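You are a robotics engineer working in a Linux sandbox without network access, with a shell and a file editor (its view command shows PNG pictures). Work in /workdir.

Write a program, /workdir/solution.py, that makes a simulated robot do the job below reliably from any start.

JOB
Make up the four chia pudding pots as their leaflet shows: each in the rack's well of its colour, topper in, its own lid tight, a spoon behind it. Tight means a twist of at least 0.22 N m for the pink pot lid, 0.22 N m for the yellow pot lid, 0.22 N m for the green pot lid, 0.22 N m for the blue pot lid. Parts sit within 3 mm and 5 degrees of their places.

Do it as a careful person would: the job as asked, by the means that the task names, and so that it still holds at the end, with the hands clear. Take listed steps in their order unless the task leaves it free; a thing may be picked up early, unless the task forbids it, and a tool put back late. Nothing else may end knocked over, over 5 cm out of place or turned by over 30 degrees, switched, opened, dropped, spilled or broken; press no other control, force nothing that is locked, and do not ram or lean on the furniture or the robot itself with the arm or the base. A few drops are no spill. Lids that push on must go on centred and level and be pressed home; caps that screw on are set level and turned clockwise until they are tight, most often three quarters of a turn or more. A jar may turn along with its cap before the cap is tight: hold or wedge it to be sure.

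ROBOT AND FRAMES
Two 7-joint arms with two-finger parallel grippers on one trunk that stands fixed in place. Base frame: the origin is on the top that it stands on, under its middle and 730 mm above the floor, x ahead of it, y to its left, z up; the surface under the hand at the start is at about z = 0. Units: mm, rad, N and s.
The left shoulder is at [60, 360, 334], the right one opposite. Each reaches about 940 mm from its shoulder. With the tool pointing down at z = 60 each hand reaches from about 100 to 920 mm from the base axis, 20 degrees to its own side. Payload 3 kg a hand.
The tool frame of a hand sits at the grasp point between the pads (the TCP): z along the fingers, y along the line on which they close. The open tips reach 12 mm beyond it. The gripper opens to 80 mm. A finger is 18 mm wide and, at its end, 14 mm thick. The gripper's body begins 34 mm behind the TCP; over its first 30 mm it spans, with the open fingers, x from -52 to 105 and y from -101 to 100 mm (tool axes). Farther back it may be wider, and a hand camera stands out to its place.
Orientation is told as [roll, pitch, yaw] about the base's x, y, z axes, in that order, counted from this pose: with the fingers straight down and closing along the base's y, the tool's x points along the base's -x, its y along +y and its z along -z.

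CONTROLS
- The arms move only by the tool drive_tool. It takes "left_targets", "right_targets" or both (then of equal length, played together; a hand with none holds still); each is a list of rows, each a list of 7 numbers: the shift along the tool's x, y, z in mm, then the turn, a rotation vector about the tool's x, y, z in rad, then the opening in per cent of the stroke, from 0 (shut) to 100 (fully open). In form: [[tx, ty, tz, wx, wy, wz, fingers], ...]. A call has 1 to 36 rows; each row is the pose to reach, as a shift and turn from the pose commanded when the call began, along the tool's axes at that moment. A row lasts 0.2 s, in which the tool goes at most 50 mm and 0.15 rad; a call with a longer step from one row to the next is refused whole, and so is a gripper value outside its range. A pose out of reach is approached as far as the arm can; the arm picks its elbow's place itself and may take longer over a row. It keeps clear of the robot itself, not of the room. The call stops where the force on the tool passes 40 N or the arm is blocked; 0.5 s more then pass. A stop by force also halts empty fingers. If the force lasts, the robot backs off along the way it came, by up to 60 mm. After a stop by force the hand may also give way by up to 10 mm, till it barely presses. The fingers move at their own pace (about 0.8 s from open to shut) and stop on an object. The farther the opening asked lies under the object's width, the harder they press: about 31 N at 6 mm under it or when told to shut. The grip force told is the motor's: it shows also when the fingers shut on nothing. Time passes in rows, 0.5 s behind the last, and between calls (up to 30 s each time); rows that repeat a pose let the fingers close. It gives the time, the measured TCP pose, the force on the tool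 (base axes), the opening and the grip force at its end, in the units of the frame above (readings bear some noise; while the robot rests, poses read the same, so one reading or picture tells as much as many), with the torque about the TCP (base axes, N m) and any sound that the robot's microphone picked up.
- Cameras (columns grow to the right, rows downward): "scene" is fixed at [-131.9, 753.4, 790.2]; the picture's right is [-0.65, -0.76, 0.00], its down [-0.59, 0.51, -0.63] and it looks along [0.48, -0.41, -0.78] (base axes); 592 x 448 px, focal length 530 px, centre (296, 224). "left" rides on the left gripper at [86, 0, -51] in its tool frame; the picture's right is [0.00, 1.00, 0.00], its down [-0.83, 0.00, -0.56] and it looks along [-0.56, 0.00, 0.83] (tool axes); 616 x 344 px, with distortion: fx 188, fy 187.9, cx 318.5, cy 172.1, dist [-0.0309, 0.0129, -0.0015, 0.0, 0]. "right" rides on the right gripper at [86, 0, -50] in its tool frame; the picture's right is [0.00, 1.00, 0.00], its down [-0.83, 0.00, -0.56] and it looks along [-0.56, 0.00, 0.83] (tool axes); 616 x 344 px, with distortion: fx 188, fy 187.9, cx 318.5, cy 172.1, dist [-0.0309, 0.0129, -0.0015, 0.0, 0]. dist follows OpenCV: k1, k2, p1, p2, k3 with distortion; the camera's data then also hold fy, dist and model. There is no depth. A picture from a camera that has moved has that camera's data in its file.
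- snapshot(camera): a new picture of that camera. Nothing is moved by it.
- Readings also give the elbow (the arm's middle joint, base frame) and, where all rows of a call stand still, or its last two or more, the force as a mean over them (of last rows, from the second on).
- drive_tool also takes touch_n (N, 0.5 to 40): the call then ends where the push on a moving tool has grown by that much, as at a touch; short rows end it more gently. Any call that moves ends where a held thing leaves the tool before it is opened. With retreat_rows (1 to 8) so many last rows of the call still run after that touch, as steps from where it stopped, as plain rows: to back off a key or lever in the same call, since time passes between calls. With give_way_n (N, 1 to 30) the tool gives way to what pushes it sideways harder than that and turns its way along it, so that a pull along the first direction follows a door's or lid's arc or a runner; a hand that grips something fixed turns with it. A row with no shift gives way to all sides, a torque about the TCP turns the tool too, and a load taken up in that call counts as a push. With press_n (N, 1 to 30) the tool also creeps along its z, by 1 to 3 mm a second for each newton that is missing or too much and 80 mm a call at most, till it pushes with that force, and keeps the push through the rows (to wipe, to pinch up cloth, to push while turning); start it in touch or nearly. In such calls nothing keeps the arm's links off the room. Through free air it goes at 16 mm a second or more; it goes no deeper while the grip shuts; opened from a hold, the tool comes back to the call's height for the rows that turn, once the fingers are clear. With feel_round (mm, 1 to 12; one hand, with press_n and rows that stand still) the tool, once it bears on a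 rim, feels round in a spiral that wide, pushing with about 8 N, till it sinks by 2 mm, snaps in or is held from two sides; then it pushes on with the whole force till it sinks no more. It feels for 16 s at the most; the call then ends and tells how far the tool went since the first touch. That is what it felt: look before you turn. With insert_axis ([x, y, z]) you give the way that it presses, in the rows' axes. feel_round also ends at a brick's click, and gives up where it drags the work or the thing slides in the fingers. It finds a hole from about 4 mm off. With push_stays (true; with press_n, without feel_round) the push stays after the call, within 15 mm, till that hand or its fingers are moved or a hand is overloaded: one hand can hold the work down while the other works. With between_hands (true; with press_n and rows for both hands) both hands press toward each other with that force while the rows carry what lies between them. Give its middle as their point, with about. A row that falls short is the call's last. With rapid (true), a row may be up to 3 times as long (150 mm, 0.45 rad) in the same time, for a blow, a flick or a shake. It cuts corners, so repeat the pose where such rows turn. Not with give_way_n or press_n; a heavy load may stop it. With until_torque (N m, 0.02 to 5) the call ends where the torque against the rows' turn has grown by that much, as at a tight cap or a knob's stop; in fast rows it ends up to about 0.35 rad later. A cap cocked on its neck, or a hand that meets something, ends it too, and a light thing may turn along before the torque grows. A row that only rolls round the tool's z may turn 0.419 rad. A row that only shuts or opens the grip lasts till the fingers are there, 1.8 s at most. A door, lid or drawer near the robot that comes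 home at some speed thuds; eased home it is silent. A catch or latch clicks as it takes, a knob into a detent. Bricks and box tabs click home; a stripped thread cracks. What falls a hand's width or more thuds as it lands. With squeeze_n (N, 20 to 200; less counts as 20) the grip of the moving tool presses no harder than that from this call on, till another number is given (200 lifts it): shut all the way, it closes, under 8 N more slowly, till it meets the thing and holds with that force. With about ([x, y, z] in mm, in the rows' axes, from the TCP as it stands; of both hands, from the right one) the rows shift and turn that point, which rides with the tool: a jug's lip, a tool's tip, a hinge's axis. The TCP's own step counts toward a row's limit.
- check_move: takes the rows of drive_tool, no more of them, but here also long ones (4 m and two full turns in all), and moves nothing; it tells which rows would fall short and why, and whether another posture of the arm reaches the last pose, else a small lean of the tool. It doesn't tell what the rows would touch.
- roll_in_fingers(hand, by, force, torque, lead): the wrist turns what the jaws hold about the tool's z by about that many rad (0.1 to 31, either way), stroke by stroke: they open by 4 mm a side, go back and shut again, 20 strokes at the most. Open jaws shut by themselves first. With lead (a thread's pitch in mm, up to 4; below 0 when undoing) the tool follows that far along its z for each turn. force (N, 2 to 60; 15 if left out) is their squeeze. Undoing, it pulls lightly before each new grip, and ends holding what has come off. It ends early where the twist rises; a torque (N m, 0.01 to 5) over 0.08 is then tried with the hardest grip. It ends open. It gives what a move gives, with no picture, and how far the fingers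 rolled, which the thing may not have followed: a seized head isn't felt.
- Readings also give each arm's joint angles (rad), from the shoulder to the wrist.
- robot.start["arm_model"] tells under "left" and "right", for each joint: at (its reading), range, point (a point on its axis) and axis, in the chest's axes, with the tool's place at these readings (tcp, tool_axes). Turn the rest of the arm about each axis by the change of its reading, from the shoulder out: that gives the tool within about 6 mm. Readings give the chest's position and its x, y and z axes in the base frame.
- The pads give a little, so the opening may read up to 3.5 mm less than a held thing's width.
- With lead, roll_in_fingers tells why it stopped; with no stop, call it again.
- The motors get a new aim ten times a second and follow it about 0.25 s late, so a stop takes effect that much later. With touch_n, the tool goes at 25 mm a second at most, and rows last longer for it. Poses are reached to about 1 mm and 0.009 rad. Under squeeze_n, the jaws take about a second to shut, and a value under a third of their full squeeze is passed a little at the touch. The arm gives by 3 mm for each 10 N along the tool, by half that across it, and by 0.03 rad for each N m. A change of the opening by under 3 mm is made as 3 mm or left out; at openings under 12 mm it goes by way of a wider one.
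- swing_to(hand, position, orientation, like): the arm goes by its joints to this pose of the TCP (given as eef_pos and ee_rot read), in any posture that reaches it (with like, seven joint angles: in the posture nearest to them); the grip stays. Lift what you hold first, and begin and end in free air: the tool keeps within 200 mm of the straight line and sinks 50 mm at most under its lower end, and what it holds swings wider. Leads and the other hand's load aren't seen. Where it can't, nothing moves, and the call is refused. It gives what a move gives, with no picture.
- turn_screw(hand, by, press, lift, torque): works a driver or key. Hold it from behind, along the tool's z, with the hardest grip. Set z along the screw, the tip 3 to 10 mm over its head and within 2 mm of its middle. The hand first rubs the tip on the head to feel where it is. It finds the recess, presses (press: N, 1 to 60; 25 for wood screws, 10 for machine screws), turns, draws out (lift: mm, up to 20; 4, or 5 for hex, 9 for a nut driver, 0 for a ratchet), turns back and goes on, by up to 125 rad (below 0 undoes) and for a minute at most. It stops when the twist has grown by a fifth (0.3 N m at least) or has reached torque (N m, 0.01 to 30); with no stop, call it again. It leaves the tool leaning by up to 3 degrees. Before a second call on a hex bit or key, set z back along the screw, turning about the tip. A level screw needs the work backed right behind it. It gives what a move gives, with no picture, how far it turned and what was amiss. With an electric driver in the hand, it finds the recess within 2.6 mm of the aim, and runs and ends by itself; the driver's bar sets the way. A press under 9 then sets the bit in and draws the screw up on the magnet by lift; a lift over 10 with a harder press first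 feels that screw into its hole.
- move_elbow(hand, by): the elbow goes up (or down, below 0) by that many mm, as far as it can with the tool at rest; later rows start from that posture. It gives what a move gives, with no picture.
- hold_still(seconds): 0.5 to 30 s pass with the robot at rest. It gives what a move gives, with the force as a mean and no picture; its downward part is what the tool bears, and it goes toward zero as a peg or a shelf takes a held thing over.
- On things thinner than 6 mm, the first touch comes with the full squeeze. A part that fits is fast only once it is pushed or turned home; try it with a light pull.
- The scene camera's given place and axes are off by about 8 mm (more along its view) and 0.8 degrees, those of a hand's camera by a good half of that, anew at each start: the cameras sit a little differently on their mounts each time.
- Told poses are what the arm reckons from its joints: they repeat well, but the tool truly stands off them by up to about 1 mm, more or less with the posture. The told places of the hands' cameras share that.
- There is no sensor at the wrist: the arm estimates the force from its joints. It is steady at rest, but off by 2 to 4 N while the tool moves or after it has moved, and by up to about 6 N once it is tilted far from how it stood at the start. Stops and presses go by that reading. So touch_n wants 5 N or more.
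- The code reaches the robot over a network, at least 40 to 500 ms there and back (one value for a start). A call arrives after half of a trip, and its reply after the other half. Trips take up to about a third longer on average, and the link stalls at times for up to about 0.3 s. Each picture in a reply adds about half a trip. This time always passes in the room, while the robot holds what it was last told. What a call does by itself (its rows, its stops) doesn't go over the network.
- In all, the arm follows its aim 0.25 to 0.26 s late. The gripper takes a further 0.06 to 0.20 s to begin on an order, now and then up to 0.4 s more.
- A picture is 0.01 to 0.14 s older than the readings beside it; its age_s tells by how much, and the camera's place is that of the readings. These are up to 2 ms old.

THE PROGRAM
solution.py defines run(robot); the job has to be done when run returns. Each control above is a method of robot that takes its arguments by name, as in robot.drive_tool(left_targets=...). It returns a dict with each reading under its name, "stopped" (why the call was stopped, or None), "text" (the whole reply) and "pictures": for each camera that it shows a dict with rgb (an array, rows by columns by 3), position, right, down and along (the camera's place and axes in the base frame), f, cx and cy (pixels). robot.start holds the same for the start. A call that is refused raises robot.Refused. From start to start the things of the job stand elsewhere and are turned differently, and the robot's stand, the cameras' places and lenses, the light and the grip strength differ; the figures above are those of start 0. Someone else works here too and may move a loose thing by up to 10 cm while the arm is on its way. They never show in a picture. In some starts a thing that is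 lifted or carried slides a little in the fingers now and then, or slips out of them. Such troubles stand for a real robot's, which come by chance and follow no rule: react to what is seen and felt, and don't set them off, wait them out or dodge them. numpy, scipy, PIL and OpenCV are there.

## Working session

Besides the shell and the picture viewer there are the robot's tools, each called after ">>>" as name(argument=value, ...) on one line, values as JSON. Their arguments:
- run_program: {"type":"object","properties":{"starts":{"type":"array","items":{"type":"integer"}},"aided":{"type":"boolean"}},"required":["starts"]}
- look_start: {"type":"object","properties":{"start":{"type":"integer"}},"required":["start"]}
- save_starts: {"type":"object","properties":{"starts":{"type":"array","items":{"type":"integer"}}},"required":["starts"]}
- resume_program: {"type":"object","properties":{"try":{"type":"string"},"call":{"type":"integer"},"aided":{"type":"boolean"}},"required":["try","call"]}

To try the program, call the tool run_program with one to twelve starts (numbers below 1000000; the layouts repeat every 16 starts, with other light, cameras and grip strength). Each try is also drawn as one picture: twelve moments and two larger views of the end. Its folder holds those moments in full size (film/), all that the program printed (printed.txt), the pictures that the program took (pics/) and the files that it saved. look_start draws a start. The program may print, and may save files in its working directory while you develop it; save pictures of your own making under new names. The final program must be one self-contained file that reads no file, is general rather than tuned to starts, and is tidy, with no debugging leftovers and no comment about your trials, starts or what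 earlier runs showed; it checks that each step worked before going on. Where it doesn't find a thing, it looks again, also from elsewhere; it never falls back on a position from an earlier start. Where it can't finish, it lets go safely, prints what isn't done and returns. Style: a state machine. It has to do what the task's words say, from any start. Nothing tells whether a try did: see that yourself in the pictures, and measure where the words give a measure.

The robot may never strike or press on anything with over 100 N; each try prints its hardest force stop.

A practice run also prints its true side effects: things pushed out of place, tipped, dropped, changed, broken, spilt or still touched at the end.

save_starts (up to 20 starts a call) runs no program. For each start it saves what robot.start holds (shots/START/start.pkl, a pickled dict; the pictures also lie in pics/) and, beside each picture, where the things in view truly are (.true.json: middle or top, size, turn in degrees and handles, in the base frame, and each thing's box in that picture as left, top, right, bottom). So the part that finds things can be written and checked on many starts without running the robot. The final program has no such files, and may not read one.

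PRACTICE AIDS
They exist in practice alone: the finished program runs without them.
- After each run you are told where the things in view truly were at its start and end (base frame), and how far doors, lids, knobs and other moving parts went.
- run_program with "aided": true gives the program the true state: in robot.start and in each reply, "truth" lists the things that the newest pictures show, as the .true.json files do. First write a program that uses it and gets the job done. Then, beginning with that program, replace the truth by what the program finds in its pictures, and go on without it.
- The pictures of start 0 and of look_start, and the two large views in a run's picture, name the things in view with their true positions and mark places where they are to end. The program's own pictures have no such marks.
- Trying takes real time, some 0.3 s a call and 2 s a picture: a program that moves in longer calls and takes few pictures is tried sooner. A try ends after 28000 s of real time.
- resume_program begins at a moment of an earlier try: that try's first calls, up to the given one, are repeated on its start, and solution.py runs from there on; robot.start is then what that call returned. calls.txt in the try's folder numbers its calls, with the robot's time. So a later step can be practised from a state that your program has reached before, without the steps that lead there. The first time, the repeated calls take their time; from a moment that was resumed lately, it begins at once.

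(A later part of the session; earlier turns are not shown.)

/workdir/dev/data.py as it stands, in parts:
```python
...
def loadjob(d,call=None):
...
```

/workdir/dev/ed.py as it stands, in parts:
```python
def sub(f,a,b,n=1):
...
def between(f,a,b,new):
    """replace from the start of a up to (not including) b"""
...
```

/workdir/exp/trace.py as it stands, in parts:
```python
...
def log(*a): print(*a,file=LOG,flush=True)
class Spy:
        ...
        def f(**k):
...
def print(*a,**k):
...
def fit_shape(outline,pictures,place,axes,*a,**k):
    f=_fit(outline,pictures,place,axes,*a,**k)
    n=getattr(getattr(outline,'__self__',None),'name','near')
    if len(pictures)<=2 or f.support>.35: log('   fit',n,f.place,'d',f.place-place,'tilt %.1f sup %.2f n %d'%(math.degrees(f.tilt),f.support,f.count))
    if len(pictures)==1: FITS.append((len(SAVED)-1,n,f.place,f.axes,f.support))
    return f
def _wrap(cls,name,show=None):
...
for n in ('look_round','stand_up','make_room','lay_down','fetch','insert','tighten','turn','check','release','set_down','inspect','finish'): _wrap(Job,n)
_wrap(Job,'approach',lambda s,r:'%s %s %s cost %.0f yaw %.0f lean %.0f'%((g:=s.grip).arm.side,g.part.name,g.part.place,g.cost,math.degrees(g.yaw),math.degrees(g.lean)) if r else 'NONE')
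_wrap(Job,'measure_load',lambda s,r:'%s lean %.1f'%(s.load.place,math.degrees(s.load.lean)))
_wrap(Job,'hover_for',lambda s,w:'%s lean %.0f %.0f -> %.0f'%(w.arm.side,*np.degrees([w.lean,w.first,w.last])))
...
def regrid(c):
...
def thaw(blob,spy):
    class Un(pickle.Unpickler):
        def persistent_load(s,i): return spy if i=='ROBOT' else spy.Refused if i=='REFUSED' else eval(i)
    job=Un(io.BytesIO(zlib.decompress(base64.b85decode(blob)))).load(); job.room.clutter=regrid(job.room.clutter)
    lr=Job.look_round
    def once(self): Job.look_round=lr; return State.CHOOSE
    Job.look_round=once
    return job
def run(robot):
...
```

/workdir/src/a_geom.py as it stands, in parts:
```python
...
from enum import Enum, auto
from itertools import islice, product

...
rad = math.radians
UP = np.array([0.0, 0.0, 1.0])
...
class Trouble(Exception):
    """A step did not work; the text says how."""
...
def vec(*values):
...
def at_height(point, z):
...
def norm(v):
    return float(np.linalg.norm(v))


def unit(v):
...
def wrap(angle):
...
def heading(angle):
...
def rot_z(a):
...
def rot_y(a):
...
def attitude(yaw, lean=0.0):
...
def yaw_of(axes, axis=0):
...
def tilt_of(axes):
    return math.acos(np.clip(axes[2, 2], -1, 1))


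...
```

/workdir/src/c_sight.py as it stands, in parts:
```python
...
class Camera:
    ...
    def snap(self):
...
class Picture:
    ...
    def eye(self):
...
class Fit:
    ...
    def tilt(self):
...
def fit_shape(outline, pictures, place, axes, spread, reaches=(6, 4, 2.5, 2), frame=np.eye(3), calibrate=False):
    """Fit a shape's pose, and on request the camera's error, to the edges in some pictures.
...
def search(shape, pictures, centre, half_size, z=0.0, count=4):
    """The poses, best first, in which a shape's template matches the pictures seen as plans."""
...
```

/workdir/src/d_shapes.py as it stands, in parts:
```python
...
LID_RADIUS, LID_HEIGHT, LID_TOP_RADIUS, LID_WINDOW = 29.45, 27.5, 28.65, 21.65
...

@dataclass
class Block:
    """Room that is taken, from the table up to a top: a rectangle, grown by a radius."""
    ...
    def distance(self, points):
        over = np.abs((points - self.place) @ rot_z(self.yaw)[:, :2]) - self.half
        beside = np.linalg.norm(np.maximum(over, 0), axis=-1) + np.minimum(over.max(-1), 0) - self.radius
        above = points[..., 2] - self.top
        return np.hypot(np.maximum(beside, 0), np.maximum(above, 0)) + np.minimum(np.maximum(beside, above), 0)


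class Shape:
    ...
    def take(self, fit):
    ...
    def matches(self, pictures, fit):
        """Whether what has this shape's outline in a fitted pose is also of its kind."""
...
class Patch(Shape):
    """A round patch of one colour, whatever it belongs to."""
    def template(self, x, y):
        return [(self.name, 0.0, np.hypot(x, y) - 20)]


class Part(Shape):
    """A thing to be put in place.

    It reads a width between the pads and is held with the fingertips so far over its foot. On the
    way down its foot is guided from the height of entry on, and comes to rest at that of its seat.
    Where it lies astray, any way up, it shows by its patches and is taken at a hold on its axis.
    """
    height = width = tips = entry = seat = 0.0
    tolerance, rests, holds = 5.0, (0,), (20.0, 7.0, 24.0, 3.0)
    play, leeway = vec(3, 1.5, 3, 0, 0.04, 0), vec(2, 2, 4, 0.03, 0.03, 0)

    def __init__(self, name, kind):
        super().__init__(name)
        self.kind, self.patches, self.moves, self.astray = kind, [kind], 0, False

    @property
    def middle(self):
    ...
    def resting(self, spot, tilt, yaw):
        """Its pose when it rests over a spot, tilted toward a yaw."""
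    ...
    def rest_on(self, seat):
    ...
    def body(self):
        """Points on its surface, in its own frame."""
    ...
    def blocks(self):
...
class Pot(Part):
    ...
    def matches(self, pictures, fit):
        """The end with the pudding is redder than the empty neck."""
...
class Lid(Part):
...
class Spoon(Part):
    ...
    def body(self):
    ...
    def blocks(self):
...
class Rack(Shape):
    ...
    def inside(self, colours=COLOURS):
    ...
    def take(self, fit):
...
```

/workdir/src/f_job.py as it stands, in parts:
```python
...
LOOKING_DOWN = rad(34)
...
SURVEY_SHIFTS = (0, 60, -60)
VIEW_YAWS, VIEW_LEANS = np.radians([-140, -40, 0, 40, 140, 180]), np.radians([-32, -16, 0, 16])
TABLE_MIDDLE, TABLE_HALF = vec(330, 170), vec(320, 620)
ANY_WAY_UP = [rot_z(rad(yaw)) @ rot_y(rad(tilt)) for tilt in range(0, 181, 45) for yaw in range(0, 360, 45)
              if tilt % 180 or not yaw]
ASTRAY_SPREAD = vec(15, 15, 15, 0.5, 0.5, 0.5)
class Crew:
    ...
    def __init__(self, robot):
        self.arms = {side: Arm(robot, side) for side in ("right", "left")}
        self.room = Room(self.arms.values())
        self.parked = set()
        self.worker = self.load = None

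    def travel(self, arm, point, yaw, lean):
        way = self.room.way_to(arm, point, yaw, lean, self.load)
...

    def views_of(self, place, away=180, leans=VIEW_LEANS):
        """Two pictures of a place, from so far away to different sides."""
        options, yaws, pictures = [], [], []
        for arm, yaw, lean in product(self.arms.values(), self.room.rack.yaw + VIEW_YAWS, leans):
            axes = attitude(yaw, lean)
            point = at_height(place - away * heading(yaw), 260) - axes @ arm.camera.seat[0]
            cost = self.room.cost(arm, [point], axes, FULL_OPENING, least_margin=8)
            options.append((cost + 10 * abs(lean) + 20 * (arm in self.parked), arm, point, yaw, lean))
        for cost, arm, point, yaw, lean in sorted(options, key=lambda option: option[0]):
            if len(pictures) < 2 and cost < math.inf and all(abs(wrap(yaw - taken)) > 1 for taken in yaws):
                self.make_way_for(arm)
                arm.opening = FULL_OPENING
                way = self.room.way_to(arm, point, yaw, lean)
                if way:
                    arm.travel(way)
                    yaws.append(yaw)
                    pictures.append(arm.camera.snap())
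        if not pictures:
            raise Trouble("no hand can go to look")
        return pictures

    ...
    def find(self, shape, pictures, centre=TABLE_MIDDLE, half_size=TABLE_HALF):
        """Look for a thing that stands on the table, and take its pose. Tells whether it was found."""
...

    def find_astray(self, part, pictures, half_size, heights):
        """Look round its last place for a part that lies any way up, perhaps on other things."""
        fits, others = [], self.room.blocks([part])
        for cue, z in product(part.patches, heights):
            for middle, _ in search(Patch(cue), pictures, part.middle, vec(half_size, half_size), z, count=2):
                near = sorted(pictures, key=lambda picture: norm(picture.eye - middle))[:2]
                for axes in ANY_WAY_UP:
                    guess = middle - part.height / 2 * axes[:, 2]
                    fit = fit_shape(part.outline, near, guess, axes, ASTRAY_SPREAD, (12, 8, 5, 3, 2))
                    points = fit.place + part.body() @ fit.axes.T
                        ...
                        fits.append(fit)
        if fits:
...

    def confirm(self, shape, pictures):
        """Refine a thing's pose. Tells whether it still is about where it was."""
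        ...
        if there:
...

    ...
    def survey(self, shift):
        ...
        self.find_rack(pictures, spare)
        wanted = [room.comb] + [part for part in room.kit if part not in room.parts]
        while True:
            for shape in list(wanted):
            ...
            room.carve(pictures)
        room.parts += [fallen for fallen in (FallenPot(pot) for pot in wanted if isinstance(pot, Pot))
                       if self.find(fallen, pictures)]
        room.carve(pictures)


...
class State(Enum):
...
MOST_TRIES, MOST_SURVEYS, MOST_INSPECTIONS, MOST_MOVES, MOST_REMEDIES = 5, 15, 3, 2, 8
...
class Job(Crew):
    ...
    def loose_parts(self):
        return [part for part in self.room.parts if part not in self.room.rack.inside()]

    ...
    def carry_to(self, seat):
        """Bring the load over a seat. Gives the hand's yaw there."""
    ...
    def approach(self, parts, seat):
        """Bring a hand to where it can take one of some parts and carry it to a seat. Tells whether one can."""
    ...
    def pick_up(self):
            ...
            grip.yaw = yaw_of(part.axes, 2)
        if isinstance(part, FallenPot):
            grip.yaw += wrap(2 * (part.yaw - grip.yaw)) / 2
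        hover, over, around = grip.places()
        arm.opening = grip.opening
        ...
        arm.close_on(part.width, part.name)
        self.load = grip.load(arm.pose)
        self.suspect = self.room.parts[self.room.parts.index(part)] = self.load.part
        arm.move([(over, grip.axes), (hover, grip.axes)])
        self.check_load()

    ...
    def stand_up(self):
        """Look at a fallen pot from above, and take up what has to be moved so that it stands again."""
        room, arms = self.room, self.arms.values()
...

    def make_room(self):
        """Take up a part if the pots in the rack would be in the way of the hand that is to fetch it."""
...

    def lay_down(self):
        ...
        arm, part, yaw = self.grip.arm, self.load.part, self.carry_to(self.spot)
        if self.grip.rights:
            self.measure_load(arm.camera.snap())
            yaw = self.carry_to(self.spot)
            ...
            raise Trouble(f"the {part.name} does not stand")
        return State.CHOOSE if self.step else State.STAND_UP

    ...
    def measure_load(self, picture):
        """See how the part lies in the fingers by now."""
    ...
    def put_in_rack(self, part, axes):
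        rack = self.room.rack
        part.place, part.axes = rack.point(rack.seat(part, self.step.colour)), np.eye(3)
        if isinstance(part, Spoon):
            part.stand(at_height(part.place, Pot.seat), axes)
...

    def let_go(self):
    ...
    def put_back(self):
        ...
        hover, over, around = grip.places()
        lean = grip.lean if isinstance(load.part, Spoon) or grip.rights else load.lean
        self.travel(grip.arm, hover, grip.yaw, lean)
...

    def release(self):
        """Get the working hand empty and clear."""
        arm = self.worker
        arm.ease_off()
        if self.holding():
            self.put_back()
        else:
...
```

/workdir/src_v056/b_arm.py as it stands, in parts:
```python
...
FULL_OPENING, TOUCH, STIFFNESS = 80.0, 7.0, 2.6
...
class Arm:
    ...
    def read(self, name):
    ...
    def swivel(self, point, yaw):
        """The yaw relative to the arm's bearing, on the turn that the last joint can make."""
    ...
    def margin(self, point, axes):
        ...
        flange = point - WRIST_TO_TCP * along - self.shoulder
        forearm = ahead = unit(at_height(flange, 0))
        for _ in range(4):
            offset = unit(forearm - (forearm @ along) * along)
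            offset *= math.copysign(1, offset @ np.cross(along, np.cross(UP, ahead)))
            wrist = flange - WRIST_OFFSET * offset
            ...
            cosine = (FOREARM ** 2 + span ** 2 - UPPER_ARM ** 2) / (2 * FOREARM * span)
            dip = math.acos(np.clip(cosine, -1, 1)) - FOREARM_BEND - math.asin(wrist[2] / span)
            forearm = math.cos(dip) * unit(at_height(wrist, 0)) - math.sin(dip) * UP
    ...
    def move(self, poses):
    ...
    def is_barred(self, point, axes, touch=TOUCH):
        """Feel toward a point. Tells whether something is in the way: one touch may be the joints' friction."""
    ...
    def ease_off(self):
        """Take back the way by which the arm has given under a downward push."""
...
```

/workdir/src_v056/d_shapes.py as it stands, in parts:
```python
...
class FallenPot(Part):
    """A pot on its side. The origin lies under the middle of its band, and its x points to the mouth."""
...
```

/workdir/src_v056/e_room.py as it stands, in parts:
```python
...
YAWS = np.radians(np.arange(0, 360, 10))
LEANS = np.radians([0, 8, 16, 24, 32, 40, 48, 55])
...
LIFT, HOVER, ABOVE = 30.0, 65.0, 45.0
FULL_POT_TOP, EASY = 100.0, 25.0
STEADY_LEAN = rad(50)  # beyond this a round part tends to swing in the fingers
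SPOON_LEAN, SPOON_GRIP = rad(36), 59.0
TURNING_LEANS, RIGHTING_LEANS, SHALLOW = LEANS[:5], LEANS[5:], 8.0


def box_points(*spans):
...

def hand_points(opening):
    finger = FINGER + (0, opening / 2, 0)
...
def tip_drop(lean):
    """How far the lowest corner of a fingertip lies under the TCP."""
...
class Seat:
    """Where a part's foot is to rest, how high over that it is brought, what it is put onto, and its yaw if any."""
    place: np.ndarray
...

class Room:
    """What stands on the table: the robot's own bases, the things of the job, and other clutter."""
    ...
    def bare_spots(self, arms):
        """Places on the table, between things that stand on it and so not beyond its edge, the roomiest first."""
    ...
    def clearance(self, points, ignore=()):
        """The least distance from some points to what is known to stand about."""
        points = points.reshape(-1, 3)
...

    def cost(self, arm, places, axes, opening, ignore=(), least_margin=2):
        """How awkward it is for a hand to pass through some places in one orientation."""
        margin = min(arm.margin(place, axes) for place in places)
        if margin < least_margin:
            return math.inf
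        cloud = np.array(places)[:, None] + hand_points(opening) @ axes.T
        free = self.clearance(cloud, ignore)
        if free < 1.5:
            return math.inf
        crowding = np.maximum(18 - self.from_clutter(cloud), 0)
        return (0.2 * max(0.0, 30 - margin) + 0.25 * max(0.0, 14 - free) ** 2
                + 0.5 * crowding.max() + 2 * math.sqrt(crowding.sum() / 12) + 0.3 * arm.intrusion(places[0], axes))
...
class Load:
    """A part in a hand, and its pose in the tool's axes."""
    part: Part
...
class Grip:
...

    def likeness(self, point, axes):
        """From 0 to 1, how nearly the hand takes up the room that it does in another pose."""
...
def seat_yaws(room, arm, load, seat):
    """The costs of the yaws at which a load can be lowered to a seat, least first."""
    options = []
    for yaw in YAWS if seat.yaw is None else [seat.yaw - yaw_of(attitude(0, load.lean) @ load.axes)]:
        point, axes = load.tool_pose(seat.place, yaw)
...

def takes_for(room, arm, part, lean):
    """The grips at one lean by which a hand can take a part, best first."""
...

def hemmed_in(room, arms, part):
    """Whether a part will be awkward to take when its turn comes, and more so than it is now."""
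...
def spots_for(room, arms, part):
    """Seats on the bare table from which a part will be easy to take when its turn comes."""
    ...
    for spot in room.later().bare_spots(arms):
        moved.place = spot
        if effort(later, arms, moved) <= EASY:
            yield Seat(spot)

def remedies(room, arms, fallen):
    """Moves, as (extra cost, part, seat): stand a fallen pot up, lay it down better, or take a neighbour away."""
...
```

```bash
cd /workdir; python3 - <<'E'
exec(open('/workdir/dev/ed.py').read())
sub(S,'''        return [(self.name, 0.0, np.hypot(x, y) - 20)]''','''        return [(self.name, 0.0, (np.hypot(x, y) - LID_RADIUS) / 6)]''')
sub(S,'(0,), (20.0, 7.0, 24.0, 3.0)','(0,), (20.0, 24.0)')
sub(R,'''SPOON_LEAN, SPOON_GRIP = rad(36), 59.0
TURNING_LEANS, RIGHTING_LEANS, SHALLOW = LEANS[:5], LEANS[5:], 8.0
''','''SPOON_LEAN, SPOON_GRIP = rad(36), 59.0
TURNING_LEANS, STRAY_LEANS = LEANS[:5], sorted([*LEANS, *np.radians([-12, -24, -35])], key=abs)
LAST_LEANS, SHALLOW, PALM = (rad(-55), rad(70)), 8.0, -33.0
''')
between(R,'''    """Where a part's foot is to rest''','class Room:','''    """Where a part is to rest, how high over that it is brought, what it is put onto, and which way it is to lie."""
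    place: np.ndarray
    rise: float = LIFT
    near: tuple = ()
    tilt: float = 0.0
    yaw: float = None


''')
sub(R,'''        if free < 1.5:
''','''        if free < 1.5 or cloud[..., 2].min() < 1:
''')
between(R,'''    """A part in a hand, and its pose in the tool's axes."""''','''    def likeness(self''','''    """A part in a hand: its pose in the tool's axes, and its tilt toward the hand's yaw when it is put down."""
    part: Part
    place: np.ndarray
    axes: np.ndarray
    tilt: float

    @property
    def lean(self):
        """The hand's lean at which the part can be put down."""
        return wrap(math.atan2(self.axes[0, 2], -self.axes[2, 2]) + self.tilt)

    def points(self):
        return self.place + self.part.body() @ self.axes.T

    def tool_pose(self, spot, yaw):
        axes = attitude(yaw, self.lean)
        return self.part.resting(spot, self.tilt, yaw)[0] - axes @ self.place, axes


@dataclass
class Grip:
    """A way to take a part. One that does not stand is taken at a hold on its axis, or a little over it."""
    cost: float
    arm: Arm
    part: Part
    yaw: float
    lean: float
    hold: float = None
    raised: float = 0.0
    tilt: float = 0.0

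    @property
    def axes(self):
        return attitude(self.yaw, self.lean)

    @property
    def opening(self):
        return min(self.part.width + 19, FULL_OPENING)

    def places(self):
        """The TCP's places on the way in: where it hovers, over the part, and round it."""
        point = self.part.point((self.hold or self.part.tips + tip_drop(self.lean)) * UP) + self.raised * UP
        return [point + LIFT * UP - HOVER * self.axes[:, 2], point + LIFT * UP, point]

    def load(self, pose=None):
        """The part as it lies in the hand, which is in the planned pose unless another is given."""
        tool_place, tool_axes = pose or (self.places()[-1], self.axes)
        place, axes = self.part.place, self.part.axes
        if self.part.astray:
            axes = rot_z(self.yaw) @ rot_y(math.atan2(axes[:, 2] @ heading(self.yaw), axes[2, 2]))
            place = self.part.point(self.hold * UP) - self.hold * axes[:, 2]
        return Load(self.part, tool_axes.T @ (place - tool_place), tool_axes.T @ axes, self.tilt)

    def lookout(self):
        """Where the hand waits to look: a leaning camera sees a standing pot's band only from the side."""
        aside = 90 if isinstance(self.part, Pot) and not self.hold and self.lean > 0 else 0
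        return self.places()[0] + aside * self.axes[:, 1]

''')
sub(R,"[seat.yaw - yaw_of(attitude(0, load.lean) @ load.axes)]","[seat.yaw + math.pi * (load.tilt < 0)]")
between(R,'def takes_for(','def hemmed_in(','''def leans_for(part):
    return [SPOON_LEAN] if isinstance(part, Spoon) else STRAY_LEANS if part.astray else LEANS


def ways_to_hold(arm, part, lean, tilt):
    """The grips at one lean that suit a part and let the hand put it down at a tilt."""
    if isinstance(part, Spoon):
        return [Grip(0, arm, part, yaw_of(part.axes, 2), lean, SPOON_GRIP, 1.2)]
    if not part.astray:
        return [Grip(0, arm, part, yaw, lean) for yaw in YAWS]
    grips, slant = [], tilt_of(part.axes)
    holds = [part.height - hold if slant > rad(135) else hold for hold in part.holds]
    raises = [0.0, SHALLOW] if math.sin(slant) > 0.7 else [0.0]
    for turn, hold, raised, last_tilt in product(YAWS, holds, raises, {wrap(tilt), wrap(-tilt)}):
        skew = abs(math.sin(slant) * math.sin(turn))
        if skew < 0.2:
            cost = 60 * skew + 3 * raised + 6 * holds.index(hold)
            grip = Grip(cost, arm, part, yaw_of(part.axes, 2) + turn, lean, hold, raised, last_tilt)
            load = grip.load()
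            if LAST_LEANS[0] < load.lean < LAST_LEANS[1] and load.points()[:, 2].min() > PALM:
                grips.append(grip)
    return grips


def takes_for(room, arm, part, lean, tilt=0.0):
    """The grips at one lean by which a hand can take a part, best first."""
    grips, ignore = ways_to_hold(arm, part, lean, tilt), [part, room.comb] if isinstance(part, Spoon) else [part]
    for grip in grips:
        grip.cost += 20 * abs(lean) + 10 * (lean > STEADY_LEAN) + abs(arm.swivel(part.place, grip.yaw))
        grip.cost += room.cost(arm, [grip.lookout(), *grip.places()], grip.axes, grip.opening, ignore)
        grip.cost += 40 * sum(grip.likeness(*pose) for pose in room.barred)
    return sorted((grip for grip in grips if grip.cost < math.inf), key=lambda grip: grip.cost)


def grips_for(room, arms, part, seat):
    """The grips by which a part can be taken and then put on a seat, best first."""
    grips = []
    for lean, arm in product(leans_for(part), arms):
        if len(grips) > 3 and 20 * abs(lean) > grips[3].cost:
            break
        seats, takes = None, takes_for(room, arm, part, lean, seat.tilt)
        for grip in takes[:5] if part.astray else takes[:12:3]:
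            if seats is None or part.astray:
                seats = seat_yaws(room, arm, grip.load(), seat)
            grips += [replace(grip, cost=grip.cost + cost) for cost, _ in seats[:1]]
        grips.sort(key=lambda grip: grip.cost)
    return grips


def effort(room, arms, part):
    """The cost of the best grip for a part, counting all easy grips alike."""
    least = math.inf
    for lean, arm in product(leans_for(part), arms):
        if least > EASY:
            least = min([least] + [grip.cost for grip in takes_for(room, arm, part, lean)])
    return max(least, EASY)


''')
sub(R,'''        moved.place = spot
        if effort(later''','''        moved.rest_on(Seat(spot))
        if effort(later''')
between(R,'def remedies(','''@dataclass
class Sweep''','''def remedies(room, arms, stray):
    """Moves, as (extra cost, part, seat), that help a part to stand again.

    It is stood up, or laid on its side where it can be stood up next; or it is only carried to
    where there is more room, or a neighbour is taken away.
    """
    rest, moved = copy.copy(room), copy.copy(stray)
    rest.parts = [part for part in room.parts if part is not stray]
    stands = list(islice(spots_for(rest, arms, stray), 4))
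    yield from ((0, stray, seat) for seat in stands)

    beds = []
    for spot, yaw in product(rest.bare_spots(arms)[:10], YAWS[::3]):
        bed = Seat(spot, tilt=math.pi / 2, yaw=yaw)
        moved.rest_on(bed)
        change = norm(moved.middle - stray.middle) + 80 * norm(moved.axes[:, 2] - stray.axes[:, 2])
        if change > 40 and rest.clearance(moved.point(moved.body())) > 5:
            beds.append((effort(rest, arms, moved), bed))
    for _, bed in sorted(beds, key=lambda option: option[0])[:16]:
        moved.rest_on(bed)
        costs = [grip.cost for seat in stands[:2] for grip in grips_for(rest, arms, moved, seat)]
        if costs:
            yield min(costs) + 15, stray, bed

    if tilt_of(stray.axes) > rad(135):
        yield from ((130, stray, replace(seat, tilt=math.pi)) for seat in stands if norm(seat.place - stray.middle) > 50)
    for part in rest.parts:
        gap = stray.blocks()[0].distance(part.place + UP) - part.radius
        if gap < 25 and not (part.astray or isinstance(part, Spoon) or part in room.rack.inside()):
            yield from ((130 + gap, part, spot) for spot in islice(spots_for(room, arms, part), 3))


''')
# ---- crew and job
sub(J,'''        self.worker = self.load = None
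''','''        self.worker = self.load = None
        self.mishap = None  # where the hand was when something last went wrong
''')
between(J,'    def views_of(','''        for cost, arm, point, yaw, lean in sorted(options''','''    def views_of(self, place, distances=(180,)):
        """Two pictures of a place from different sides, the nearer the better."""
        options, yaws, pictures = [], [], []
        for arm, yaw, lean, away in product(self.arms.values(), self.room.rack.yaw + VIEW_YAWS, VIEW_LEANS, distances):
            axes = attitude(yaw, lean)
            point = at_height(place - away * heading(yaw), 260) - axes @ arm.camera.seat[0]
            cost = self.room.cost(arm, [point], axes, FULL_OPENING, least_margin=8)
            aside = abs(math.atan2(away, 260 - place[2]) + lean - LOOKING_DOWN)
            options.append((cost + 10 * aside + 0.1 * away + 20 * (arm in self.parked), arm, point, yaw, lean))
''')
between(J,'    def find_astray(','''    def confirm(''','''    def find_astray(self, part, pictures, centre, half_size, heights):
        """Look for a part that lies any way up, perhaps on other things. Tells whether it was found."""
        part.astray, others = True, self.room.blocks([part])
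        middles = [middle for cue, z in product(part.patches, heights)
                   for middle, _ in search(Patch(cue), pictures, centre, vec(half_size, half_size), z, count=3)]
        fits = []
        for middle, axes in product(middles + [part.middle], ANY_WAY_UP):
            near = sorted(pictures, key=lambda picture: norm(picture.eye - middle))[:2]
            guess = middle - part.height / 2 * axes[:, 2]
            fit = fit_shape(part.outline, near, guess, axes, ASTRAY_SPREAD, (12, 8, 5, 3, 2))
            points = fit.place + part.body() @ fit.axes.T
            possible = points[:, 2].min() > -6 and all(block.distance(points.mean(0)) > 0 for block in others)
            if possible and fit.holds(part.least_support, 40) and part.matches(near, fit):
                fits.append(fit)
        if fits:
            part.take(max(fits, key=lambda fit: fit.merit))
        return bool(fits)

''')
sub(J,'''        wanted = [room.comb] + [part for part in room.kit if part not in room.parts]
''','''        wanted = [room.comb] + sorted((part for part in room.kit if part not in room.parts), key=lambda p: p.astray)
        for part in room.kit:
            part.astray = False
''')
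sub(J,'''        room.parts += [fallen for fallen in (FallenPot(pot) for pot in wanted if isinstance(pot, Pot))
                       if self.find(fallen, pictures)]
''','''        for part in (part for part in wanted if part in room.kit and self.mishap is not None):
            room.parts += [part] if self.find_astray(part, pictures, self.mishap, 350, (25, 60, 95)) else []
''')
sub(J,"if part not in self.room.rack.inside()]","if not part.astray and part not in self.room.rack.inside()]")
sub(J,'''        if isinstance(part, FallenPot):
            grip.yaw += wrap(2 * (part.yaw - grip.yaw)) / 2
''','')
sub(J,'''        self.load = grip.load(arm.pose)
        self.suspect = self.room.parts[self.room.parts.index(part)] = self.load.part
''','''        self.load, self.suspect = grip.load(arm.pose), part
''')
between(J,'''        """Look at a fallen pot from above''','''    def make_room(''','''        """Look closely at a part that lies astray, and take up what has to be moved so that it stands again."""
        room, arms = self.room, self.arms.values()
        self.step = self.grip = self.suspect = None
        for stray in (part for part in room.parts if part.astray and part.moves < MOST_REMEDIES):
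            stray.moves += 1
            pictures = self.views_of(stray.middle, (80, 180, 260))
            if not self.find_astray(stray, pictures, stray.middle, 60, stray.middle[2:]):
                raise Trouble(f"the {stray.name} is not where it was")
            moves = [(extra + grip.cost, part, seat) for extra, part, seat in remedies(room, arms, stray)
                     for grip in grips_for(room, arms, part, seat)[:1]]
            for _, part, self.spot in sorted(moves, key=lambda move: move[0])[:8]:
                if self.approach([part], self.spot):
                    self.pick_up()
                    return State.LAY_DOWN
        return State.MAKE_ROOM

''')
between(J,'''        if self.grip.rights:
            self.measure_load''','''        return State.CHOOSE if self.step else State.STAND_UP''','''        righted = part.astray and not self.spot.tilt
        if righted:
            self.measure_load(arm.camera.snap())
            yaw = self.carry_to(self.spot)
        arm.is_barred(*self.load.tool_pose(self.spot.place - UP, yaw))
        self.let_go()
        self.suspect = None
        part.rest_on(self.spot)
        if not part.astray and not self.find(part, [arm.camera.snap()], part.place, vec(40, 40)) and righted:
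            raise Trouble(f"the {part.name} does not stand")
''')
sub(J,"lean = grip.lean if isinstance(load.part, Spoon) or grip.rights else load.lean","lean = grip.lean if grip.hold else load.lean")
sub(J,'''        arm = self.worker
        arm.ease_off()
''','''        arm = self.worker
        self.mishap = arm.place
        arm.ease_off()
''')
sub(J,'''        part.place, part.axes = rack.point(rack.seat(part, self.step.colour)), np.eye(3)
''','''        part.rest_on(Seat(rack.point(rack.seat(part, self.step.colour))))
''')
sub(J,"np.radians([-32, -16, 0, 16])","np.radians([-32, -16, 0, 16, 32])")
sub(T,"job.room.clutter=regrid(job.room.clutter)\n","""job.room.clutter=regrid(job.room.clutter)
    job.__dict__.setdefault('mishap',job.room.rack.place)
    for p in job.room.kit+job.room.parts+job.room.comb.spoons:
        p.__dict__.setdefault('astray',False); p.__dict__.setdefault('patches',type(p)(p.name,p.kind).patches if not isinstance(p,Spoon) else [])
""")
sub(T,"_wrap(Job,'measure_load'","""_wrap(Job,'find_astray',lambda s,r:'%s %s'%(r,[(p.name,p.middle,round(math.degrees(tilt_of(p.axes))),round(math.degrees(yaw_of(p.axes,2)))) for p in s.room.kit if p.astray]))
_wrap(Job,'measure_load'""")
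sub(T,"    if len(pictures)<=2 or f.support>.35: log(","    if len(a) and a[0] is ASTRAY_SPREAD: return f\n    if len(pictures)<=2 or f.support>.35: log(")
sub(T,"cost %.0f yaw %.0f lean %.0f'%((g:=s.grip).arm.side,g.part.name,g.part.place,g.cost,math.degrees(g.yaw),math.degrees(g.lean))","cost %.0f yaw %.0f lean %.0f hold %s+%.0f tilt %.0f'%((g:=s.grip).arm.side,g.part.name,g.part.place,g.cost,math.degrees(g.yaw),math.degrees(g.lean),g.hold,g.raised,math.degrees(g.tilt))")
E
grep -n "FallenPot\|rights\|Load.of\|RIGHTING" src/*; cat > dev/t_rem2.py <<'E'
exec(open('/workdir/dev/data.py').read())
import time
job=loadjob(sys.argv[1],int(sys.argv[2])); room=job.room; arms=job.arms.values()
for p in room.kit+room.parts: p.astray=False
for cls,seat in ((Lid,Seat(vec(433,-220,0),tilt=math.pi)),(Lid,Seat(vec(433,-220,0),tilt=math.pi/2,yaw=1.)),(Pot,Seat(vec(433,-220,0),tilt=math.pi/2,yaw=2.)),(Topper,Seat(vec(433,-220,0),tilt=math.pi))):
    p=cls('x','blue'); p.rest_on(seat); room.parts=[q for q in room.parts if norm(q.place-seat.place)>40 and q.name!='x']+[p]
    t=time.time(); R=list(remedies(room,arms,p)); t1=time.time()
    M=[(e+g.cost,e,g,s) for e,q,s in R for g in grips_for(room,arms,q,s)[:1]]
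    print(cls.__name__,len(R),len(M),'%.0f %.0f s'%(t1-t,time.time()-t1))
    for c,e,g,s in sorted(M,key=lambda m:m[0])[:3]: print('  %.0f %.0f'%(c,e),g.part.name,g.arm.side,np.degrees([g.yaw,g.lean,g.load().lean]).round(),g.hold,g.raised,s.place,np.degrees([s.tilt,s.yaw or 0]).round())
E
python3 dev/t_rem2.py runs/054_start1063 522
```

```text
Still running in the background as job /tmp/bash_jobs.1000/6740518ee04a (pid 10811).
```

```bash
cd /workdir; cat /tmp/bash_jobs.1000/6740518ee04a/stdout /tmp/bash_jobs.1000/6740518ee04a/stderr; kill -- -10811; cat > dev/t_prof.py <<'E'
exec(open('/workdir/dev/data.py').read())
import time,cProfile,pstats
job=loadjob('runs/054_start1063',522); room=job.room; arms=job.arms.values()
for p in room.kit+room.parts: p.astray=False
p=Lid('x','blue'); p.rest_on(Seat(vec(433,-220,0),tilt=math.pi/2,yaw=1.)); room.parts=[q for q in room.parts if norm(q.place-p.place)>60]+[p]
pr=cProfile.Profile(); pr.enable(); t=time.time()
print(effort(room,arms,p),time.time()-t)
g=grips_for(room,arms,p,Seat(vec(200,100,0))); print(len(g),time.time()-t)
pr.disable(); pstats.Stats(pr).sort_stats('cumtime').print_stats(14)
E
timeout 300 python3 dev/t_prof.py | cut -c1-120 | grep -v '^$'
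```

```text
28.816541344100912 1.06734037399292
3 15.152828931808472
         7010443 function calls (7004731 primitive calls) in 15.134 seconds
   Ordered by: cumulative time
   List reduced from 151 to 14 due to restriction <14>
   ncalls  tottime  percall  cumtime  percall filename:lineno(function)
     1824    0.091    0.000   14.881    0.008 sol:1143(cost)
        1    0.001    0.001   14.085   14.085 sol:1298(grips_for)
       44    0.028    0.001   13.090    0.297 sol:1253(seat_yaws)
     1023    0.108    0.000   10.333    0.010 sol:1135(clearance)
    81341    3.917    0.000    9.293    0.000 sol:707(distance)
   195770    4.568    0.000    4.568    0.000 {method 'reduce' of 'numpy.ufunc' objects}
8821/3109    0.012    0.000    4.308    0.001 {built-in method builtins.min}
     7536    0.010    0.000    4.299    0.001 sol:1145(<genexpr>)
     5712    0.555    0.000    4.289    0.001 sol:165(margin)
    82567    0.052    0.000    3.079    0.000 {method 'max' of 'numpy.ndarray' objects}
       44    0.006    0.000    2.058    0.047 sol:1288(takes_for)
```

```bash
cd /workdir; python3 - <<'E'
exec(open('/workdir/dev/ed.py').read())
between(S,'''        over = np.abs((points - self.place)''','''        above = points[..., 2]''','''        c, s = math.cos(self.yaw), math.sin(self.yaw)
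        x, y = points[..., 0] - self.place[0], points[..., 1] - self.place[1]
        x, y = np.abs(c * x + s * y) - self.half[0], np.abs(c * y - s * x) - self.half[1]
        beside = np.hypot(np.maximum(x, 0), np.maximum(y, 0)) + np.minimum(np.maximum(x, y), 0) - self.radius
''')
between(R,'''        """The least distance from some points''','''    def cost(''','''        """The least distance from some points to what is known to stand about, if it is under the ample one."""
        points = points.reshape(-1, 3)
        points = points[np.argsort(points[:, 2])]
        least, lows, highs = min(AMPLE, points[0, 2] + 8), np.minimum.accumulate(points), np.maximum.accumulate(points)
        for block in self.blocks(ignore):
            count = np.searchsorted(points[:, 2], block.top + AMPLE)
            reach = block.radius + math.hypot(*block.half) + AMPLE
            if count and all(lows[count - 1, k] - reach < block.place[k] < highs[count - 1, k] + reach for k in (0, 1)):
                least = min(least, block.distance(points[:count]).min())
        return least

''')
sub(R,"0.25 * max(0.0, 14 - free) ** 2","0.25 * (AMPLE - free) ** 2")
sub(R,"FULL_POT_TOP, EASY = 100.0, 25.0","FULL_POT_TOP, AMPLE, EASY = 100.0, 14.0, 25.0")
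sub(R,'''        margin = min(arm.margin(place, axes) for place in places)
        if margin < least_margin:
            return math.inf
''','''        margin = math.inf
        for place in places:
            margin = min(margin, arm.margin(place, axes))
            if margin < least_margin:
                return math.inf
''')
sub(B,'''        forearm = ahead = unit(at_height(flange, 0))
''','''        forearm = unit(at_height(flange, 0))
        forward = along[2] * forearm - (along @ forearm) * UP
''')
sub(B,"offset @ np.cross(along, np.cross(UP, ahead)))","-offset @ forward)")
sub(B,"dip = math.acos(np.clip(cosine, -1, 1))","dip = math.acos(max(-1, min(cosine, 1)))")
sub(G,"return float(np.linalg.norm(v))","return math.sqrt(v @ v)")
sub(G,"return math.acos(np.clip(axes[2, 2], -1, 1))","return math.acos(max(-1, min(axes[2, 2], 1)))")
sub(R,"def hand_points(opening):","@lru_cache\ndef hand_points(opening):")
sub(G,"from itertools","from functools import lru_cache\nfrom itertools")
E
python3 - <<'E'
import numpy as np
a=np.random.randn(3); f=np.r_[np.random.randn(2),0]; U=np.array([0,0,1.])
print(np.cross(a,np.cross(U,f)), -(a[2]*f-(a@f)*U))
E
grep -n "norm(" src/*.py | grep -v linalg | grep -v "def norm" | wc -l; timeout 300 python3 dev/t_prof.py | cut -c1-120 | grep -v '^$'
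```

```text
[-0.57262964 -0.12175212 -0.22903147] [-0.57262964 -0.12175212 -0.22903147]
27
28.816541344100912 0.35469746589660645
3 3.660468578338623
         1503463 function calls in 3.639 seconds
   Ordered by: cumulative time
   List reduced from 141 to 14 due to restriction <14>
   ncalls  tottime  percall  cumtime  percall filename:lineno(function)
     1824    0.100    0.000    3.373    0.002 sol:1152(cost)
        1    0.001    0.001    3.306    3.306 sol:1309(grips_for)
       44    0.023    0.001    2.926    0.066 sol:1264(seat_yaws)
     1023    0.302    0.000    2.493    0.002 sol:1140(clearance)
    10143    0.923    0.000    0.929    0.000 sol:709(distance)
       44    0.006    0.000    0.729    0.017 sol:1299(takes_for)
     4078    0.339    0.000    0.658    0.000 sol:166(margin)
     1023    0.030    0.000    0.652    0.001 sol:1085(blocks)
        1    0.000    0.000    0.355    0.355 sol:1324(effort)
     4092    0.117    0.000    0.325    0.000 sol:906(blocks)
    11253    0.055    0.000    0.234    0.000 sol:789(blocks)
    60991    0.174    0.000    0.174    0.000 sol:735(point)
```

```bash
cd /workdir; python3 - <<'E'
exec(open('/workdir/dev/ed.py').read())
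between(R,'''    for _, bed in sorted(beds''','''    if tilt_of(stray.axes) > rad(135):''','''    yield from ((cost + 30, stray, bed) for cost, bed in sorted(beds, key=lambda option: option[0])[:16])

''')
sub(R,"spots_for(rest, arms, stray), 4))","spots_for(rest, arms, stray), 6))")
sub(R,"rest.bare_spots(arms)[:10]","rest.bare_spots(arms)[:8]")
E
timeout 500 python3 dev/t_rem2.py runs/054_start1063 522
```

```text
Lid 26 5 17 29 s
  131 130 x right [0. 0. 0.] 7.5 0.0 [150.  -30.1   0. ] [180.   0.]
  131 130 x left [270.   0.   0.] 7.5 0.0 [150.   29.9   0. ] [180.   0.]
  136 130 x right [0. 8. 8.] 7.5 0.0 [120.  -90.1   0. ] [180.   0.]
Lid 21 18 11 17 s
  75 56 x left [237. -12. -12.] 20.0 0.0 [ 180.  -120.1    0. ] [90. 90.]
  76 55 x left [237.   0.   0.] 20.0 0.0 [120.  -90.1   0. ] [90.  0.]
  81 59 x right [57. 24. 24.] 20.0 0.0 [120.  -90.1   0. ] [90. 30.]
Pot 22 18 8 16 s
  19 0 x right [115.  40. -50.] 60.0 0.0 [120.  -90.1   0. ] [0. 0.]
  23 0 x right [115.  40. -50.] 60.0 0.0 [ 60.  -90.1   0. ] [0. 0.]
  44 0 x right [115.  55. -35.] 60.0 0.0 [ 180.  -120.1    0. ] [0. 0.]
Topper 26 5 10 29 s
  131 130 x right [0. 0. 0.] 5.5 0.0 [150.  -30.1   0. ] [180.   0.]
  131 130 x left [270.   0.   0.] 5.5 0.0 [150.   29.9   0. ] [180.   0.]
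  136 130 x right [0. 8. 8.] 5.5 0.0 [120.  -90.1   0. ] [180.   0.]
```

```bash
cd /workdir; python3 - <<'E'
exec(open('/workdir/dev/ed.py').read())
sub(S,'(0,), (20.0, 24.0)','(0,), (20.0, 25.0)')
between(R,'def remedies(','''@dataclass
class Sweep''','''def carrying_costs(room, arms, part, seats):
    """For some seats of one tilt, the least costs at which a part is brought there."""
    takes = [grip for lean, arm in product(leans_for(part), arms)
             for grip in takes_for(room, arm, part, lean, seats[0].tilt)[:4]] if seats else []
    for seat in seats:
        least = math.inf
        for grip in sorted(takes, key=lambda grip: grip.cost):
            if grip.cost < least - 5:
                least = min([least] + [grip.cost + cost for cost, _ in seat_yaws(room, grip.arm, grip.load(), seat)])
        if least < math.inf:
            yield least, seat


def remedies(room, arms, stray):
    """Moves, as (cost, part, seat), that help a part to stand again.

    It is stood up, or laid on its side where it can be stood up next; or it is only carried to
    where there is more room, or a neighbour is taken away.
    """
    rest, moved = copy.copy(room), copy.copy(stray)
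    rest.parts = [part for part in room.parts if part is not stray]
    stands = list(islice(spots_for(rest, arms, stray), 8))
    moves = [(cost, stray, seat) for cost, seat in carrying_costs(room, arms, stray, stands)]
    if any(cost < 2 * EASY for cost, _, _ in moves):
        return moves

    beds = [Seat(spot, tilt=math.pi / 2, yaw=yaw) for spot, yaw in product(rest.bare_spots(arms), YAWS[::3])]
    for cost, bed in carrying_costs(room, arms, stray, beds):
        moved.rest_on(bed)
        change = norm(moved.middle - stray.middle) + 80 * norm(moved.axes[:, 2] - stray.axes[:, 2])
        if change > 40 and rest.clearance(moved.point(moved.body())) > 5:
            moves.append((cost + effort(rest, arms, moved) + 15, stray, bed))

    if tilt_of(stray.axes) > rad(135):
        seats = [replace(seat, tilt=math.pi) for seat in stands if norm(seat.place - stray.middle) > 50]
        moves += [(cost + 150, stray, seat) for cost, seat in carrying_costs(room, arms, stray, seats)]
    for part in rest.parts:
        gap = stray.blocks()[0].distance(part.place + UP) - part.radius
        if gap < 25 and not (part.astray or isinstance(part, Spoon) or part in room.rack.inside()):
            seats = list(islice(spots_for(room, arms, part), 3))
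            moves += [(cost + gap + 120, part, seat) for cost, seat in carrying_costs(room, arms, part, seats)]
    return [move for move in moves if move[0] < math.inf]


''')
between(J,'''            moves = [(extra + grip.cost''','''                if self.approach([part], self.spot):
                    self.pick_up()
                    return State.LAY_DOWN
        return State.MAKE_ROOM''','''            for _, part, self.spot in sorted(remedies(room, arms, stray), key=lambda move: move[0])[:8]:
''')
s=open('/workdir/dev/t_rem2.py').read()
i=s.index('    t=time.time()')
s=s[:i]+'''    t=time.time(); M=sorted(remedies(room,arms,p),key=lambda m:m[0])
    print(cls.__name__,len(M),'%.0f s'%(time.time()-t),flush=True)
    for c,q,s in M[:3]:
        for g in grips_for(room,arms,q,s)[:1]: print('  %.0f %.0f'%(c,g.cost),g.part.name,g.arm.side,np.degrees([g.yaw,g.lean,g.load().lean]).round(),g.hold,g.raised,s.place,np.degrees([s.tilt,s.yaw or 0]).round())
arm=job.arms['right']
for x,y in ((150,-90),(250,-100),(450,-200),(450,100),(550,-100)):
    print(x,y,[int(math.degrees(yaw)+.5) for yaw in YAWS[::3] if arm.margin(vec(x,y,29),attitude(yaw,rad(-35)))>2])
'''
open('/workdir/dev/t_rem2.py','w').write(s)
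E
timeout 500 python3 dev/t_rem2.py runs/054_start1063 522
```

```text
Lid 6 7 s
  126 61 x right [160. -35.  55.] 2.5 0.0 [ 180.  -120.1    0. ] [90.  0.]
  151 1 x right [0. 0. 0.] 7.5 0.0 [150.  -30.1   0. ] [180.   0.]
  151 1 x left [270.   0.   0.] 7.5 0.0 [150.   29.9   0. ] [180.   0.]
Lid 20 15 s
  60 19 x left [237. -12. -12.] 20.0 0.0 [ 180.  -120.1    0. ] [90. 90.]
  61 21 x left [237.   0.   0.] 20.0 0.0 [120.  -90.1   0. ] [90.  0.]
  66 23 x right [57. 24. 24.] 20.0 0.0 [120.  -90.1   0. ] [90. 30.]
Pot 5 4 s
  19 19 x right [115.  40. -50.] 60.0 0.0 [120.  -90.1   0. ] [0. 0.]
  23 23 x right [115.  40. -50.] 60.0 0.0 [ 60.  -90.1   0. ] [0. 0.]
  44 44 x right [115.  55. -35.] 60.0 0.0 [ 180.  -120.1    0. ] [0. 0.]
Topper 6 8 s
  131 62 x right [160. -35.  55.] 0.5 0.0 [ 180.  -120.1    0. ] [90.  0.]
  151 1 x right [0. 0. 0.] 5.5 0.0 [150.  -30.1   0. ] [180.   0.]
  151 1 x left [270.   0.   0.] 5.5 0.0 [150.   29.9   0. ] [180.   0.]
150 -90 [150, 180, 210, 240, 270]
250 -100 [120, 150, 180, 210, 240]
450 -200 [60, 90, 120, 150, 180, 210]
450 100 [0, 30, 60, 90, 120, 150, 180, 210, 240]
550 -100 [0, 30, 60, 90, 120, 150, 180, 210]
```

```bash
cd /workdir; cat > dev/t_rem3.py <<'E'
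exec(open('/workdir/dev/data.py').read())
import time
def chain(d,call,cls,seat):
    job=loadjob(d,call); room=job.room; arms=job.arms.values()
    for p in room.kit+room.parts: p.astray=False
    p=cls('x','blue'); p.rest_on(seat); room.parts=[q for q in room.parts if norm(q.place-seat.place)>60]+[p]
    print(d[-4:],cls.__name__,seat.place,np.degrees([seat.tilt,seat.yaw or 0]).round(),'rack',room.rack.place.round())
    for k in range(6):
        t=time.time(); M=sorted(remedies(room,arms,p),key=lambda m:m[0])
        if not M: print('   none'); break
        c,q,s=M[0]; g=grips_for(room,arms,q,s)[0]
        print('  %d: %.0f %.0f'%(len(M),c,g.cost),g.part.name,g.arm.side,np.degrees([g.yaw,g.lean,g.load().lean]).round(),g.hold,g.raised,s.place.round(),np.degrees([s.tilt,s.yaw or 0]).round(),'%.0fs'%(time.time()-t),flush=True)
        q.rest_on(s)
        if not p.astray: break
if __name__=='__main__':
  for d,call,xy in (('runs/054_start1063',522,(433,-220)),('runs/054_start1061',330,(230,330)),('runs/054_start1059',330,(200,60)),('runs/054_start1062',330,(400,560))):
    chain(d,call,Lid,Seat(vec(*xy,0),tilt=math.pi))
E
timeout 560 python3 dev/t_rem3.py
```

```text
1063 Lid [ 433. -220.    0.] [180.   0.] rack [274. 100.   0.]
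  6: 126 61 x right [160. -35.  55.] 2.5 0.0 [ 180. -120.    0.] [90.  0.] 13s
  16: 60 20 x right [10. 16. 16.] 20.0 0.0 [ 180. -120.    0.] [90. 90.] 16s
  16: 52 12 x right [90. 16. 16.] 20.0 0.0 [120. -90.   0.] [90.  0.] 14s
  2: 45 45 x right [170. -35.  55.] 20.0 0.0 [ 180. -120.    0.] [0. 0.] 8s
1061 Lid [230. 330.   0.] [180.   0.] rack [324.  49.   0.]
  57: 71 31 x left [170. -35.  55.] 2.5 0.0 [360. 330.   0.] [ 90. 270.] 20s
  108: 47 7 x left [90.  0.  0.] 20.0 0.0 [480. 210.   0.] [ 90. 150.] 40s
  8: 37 37 x right [330. -35.  55.] 20.0 0.0 [ 420. -210.    0.] [0. 0.] 5s
1059 Lid [200.  60.   0.] [180.   0.] rack [321. 147.   0.]
  8: 151 1 x left [330.   0.   0.] 7.5 0.0 [420. -60.   0.] [180.   0.] 6s
  54: 86 42 x left [  0. -35.  55.] 2.5 0.0 [420. -60.   0.] [ 90. 120.] 26s
  105: 40 0 x left [300.   0.   0.] 20.0 0.0 [ 390. -120.    0.] [ 90. 120.] 35s
  105: 40 0 x left [300.   0.   0.] 20.0 0.0 [450. 270.   0.] [ 90. 150.] 36s
  110: 40 0 x left [330.   0.   0.] 20.0 0.0 [ 390. -120.    0.] [ 90. 120.] 35s
  105: 40 0 x left [300.   0.   0.] 20.0 0.0 [450. 270.   0.] [ 90. 150.] 37s
1062 Lid [400. 560.   0.] [180.   0.] rack [315. 153.   0.]
  54: 77 37 x left [130.  55. -35.] 7.5 0.0 [390. -90.   0.] [ 90. 180.] 19s
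  8: 44 44 x left [350. -35.  55.] 20.0 0.0 [360. 390.   0.] [0. 0.] 6s
```

```bash
cd /workdir; cat > dev/t_rem4.py <<'E'
exec(open('/workdir/dev/data.py').read())
job=loadjob('runs/054_start1059',330); room=job.room; arms=job.arms.values()
for p in room.kit+room.parts: p.astray=False
for seat in (Seat(vec(390,-120,0),tilt=math.pi/2,yaw=rad(120)),Seat(vec(450,270,0),tilt=math.pi/2,yaw=rad(150))):
    p=Lid('x','blue'); p.rest_on(seat); room.parts=[q for q in room.parts if norm(q.place-seat.place)>60 and q.name!='x']
    stands=list(islice(spots_for(room,arms,p),8)); room.parts.append(p)
    print([s.place[:2].round() for s in stands])
    for lean,arm in product(leans_for(p),arms):
        for g in takes_for(room,arm,p,lean)[:2]:
            print(arm.side,np.degrees([g.yaw,g.lean,g.load().lean]).round(),g.hold,g.raised,'%.0f'%g.cost,[[round(c) for c,_ in seat_yaws(room,arm,g.load(),s)[:1]] for s in stands])
E
timeout 560 python3 dev/t_rem4.py
```

```text
[array([150.,  60.]), array([ 390., -120.]), array([150.,   0.]), array([120., -90.]), array([ 330., -120.]), array([420., -60.]), array([330., 390.]), array([180., 120.])]
right [120.  40. -50.] 20.0 0.0 16 [[], [], [], [], [], [], [], []]
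right [120.  40. -50.] 25.0 0.0 26 [[], [], [], [], [], [], [], []]
left [120.  40. -50.] 20.0 0.0 21 [[], [], [], [], [], [], [], []]
left [120.  40. -50.] 25.0 0.0 30 [[], [], [], [], [], [], [], []]
right [120.  48. -42.] 20.0 0.0 43 [[], [], [], [], [], [], [], []]
right [470.  48. -42.] 20.0 0.0 46 [[], [], [], [], [], [], [], []]
right [470.  55. -35.] 20.0 8.0 102 [[], [], [], [], [], [], [], []]
[array([150.,  60.]), array([ 390., -120.]), array([150.,   0.]), array([120., -90.]), array([ 330., -120.]), array([420., -60.]), array([330., 390.]), array([180., 120.])]
right [330. -24.  66.] 25.0 0.0 38 [[], [], [], [], [], [], [], []]
right [330. -24.  66.] 20.0 0.0 39 [[], [], [], [], [], [], [], []]
left [330. -24.  66.] 25.0 0.0 17 [[], [], [], [], [], [], [], []]
left [330. -24.  66.] 20.0 0.0 20 [[], [], [], [], [], [], [], []]
right [330. -35.  55.] 25.0 8.0 111 [[], [18], [45], [37], [44], [8], [], [60]]
```

```bash
cd /workdir; python3 - <<'E'
exec(open('/workdir/dev/ed.py').read())
sub(R,'''            load = grip.load()
            if LAST_LEANS[0] < load.lean < LAST_LEANS[1] and load.points()[:, 2].min() > PALM:
                grips.append(grip)
    return grips
''','''            grips.append(Grip(cost, arm, part, yaw_of(part.axes, 2) + turn, lean, hold, raised, last_tilt))
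    return [grip for grip in grips if grip.load().can_be_put_down()]
''')
sub(R,'''            grip = Grip(cost, arm, part, yaw_of(part.axes, 2) + turn, lean, hold, raised, last_tilt)
''','')
sub(R,'''        return self.part.resting(spot, self.tilt, yaw)[0] - axes @ self.place, axes
''','''        return self.part.resting(spot, self.tilt, yaw)[0] - axes @ self.place, axes

    def can_be_put_down(self):
        """Whether it keeps off the palm, and meets the table before the hand does."""
        point, axes = self.tool_pose(0 * UP, 0)
        lowest = point[2] + (hand_points(FULL_OPENING) @ axes[2]).min()
        return abs(self.lean) < MOST_LEAN and lowest > TABLE_GAP and self.points()[:, 2].min() > PALM
''')
sub(R,"cloud[..., 2].min() < 1:","cloud[..., 2].min() < TABLE_GAP:")
sub(R,"LAST_LEANS, SHALLOW, PALM = (rad(-55), rad(70)), 8.0, -33.0","MOST_LEAN, SHALLOW, PALM, TABLE_GAP = rad(70), 8.0, -33.0, 1.0")
sub(R,"cost + effort(rest, arms, moved) + 15","cost + effort(rest, arms, moved) + 40")
sub(R,"cost + 150, stray","cost + 180, stray"); sub(R,"cost + gap + 120","cost + gap + 150")
sub(R,"if any(cost < 2 * EASY","if any(cost < 3 * EASY")
E
timeout 570 python3 dev/t_rem3.py
```

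```text
1063 Lid [ 433. -220.    0.] [180.   0.] rack [274. 100.   0.]
  5: 181 1 x right [0. 0. 0.] 7.5 0.0 [150. -30.   0.] [180.   0.] 9s
  4: 183 3 x left [310.   0.   0.] 7.5 0.0 [150.  30.   0.] [180.   0.] 8s
  4: 183 3 x left [320.   0.   0.] 7.5 0.0 [150. -30.   0.] [180.   0.] 9s
  4: 183 3 x left [310.   0.   0.] 7.5 0.0 [150.  30.   0.] [180.   0.] 9s
  4: 183 3 x left [320.   0.   0.] 7.5 0.0 [150. -30.   0.] [180.   0.] 8s
  4: 183 3 x left [310.   0.   0.] 7.5 0.0 [150.  30.   0.] [180.   0.] 9s
1061 Lid [230. 330.   0.] [180.   0.] rack [324.  49.   0.]
  47: 103 34 x left [170. -35.  55.] 2.5 0.0 [360. 330.   0.] [ 90. 300.] 15s
  8: 32 32 x right [110. -35.  55.] 20.0 0.0 [ 420. -210.    0.] [0. 0.] 2s
1059 Lid [200.  60.   0.] [180.   0.] rack [321. 147.   0.]
  8: 181 1 x left [330.   0.   0.] 7.5 0.0 [420. -60.   0.] [180.   0.] 6s
  40: 145 80 x right [310.  55. -35.] 7.5 0.0 [420. -60.   0.] [ 90. 180.] 15s
  8: 22 22 x left [360. -35.  55.] 20.0 0.0 [330. 390.   0.] [0. 0.] 2s
1062 Lid [400. 560.   0.] [180.   0.] rack [315. 153.   0.]
  37: 118 37 x left [130.  55. -35.] 7.5 0.0 [390. -90.   0.] [ 90. 180.] 11s
  8: 44 44 x left [350. -35.  55.] 20.0 0.0 [360. 390.   0.] [0. 0.] 2s
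```

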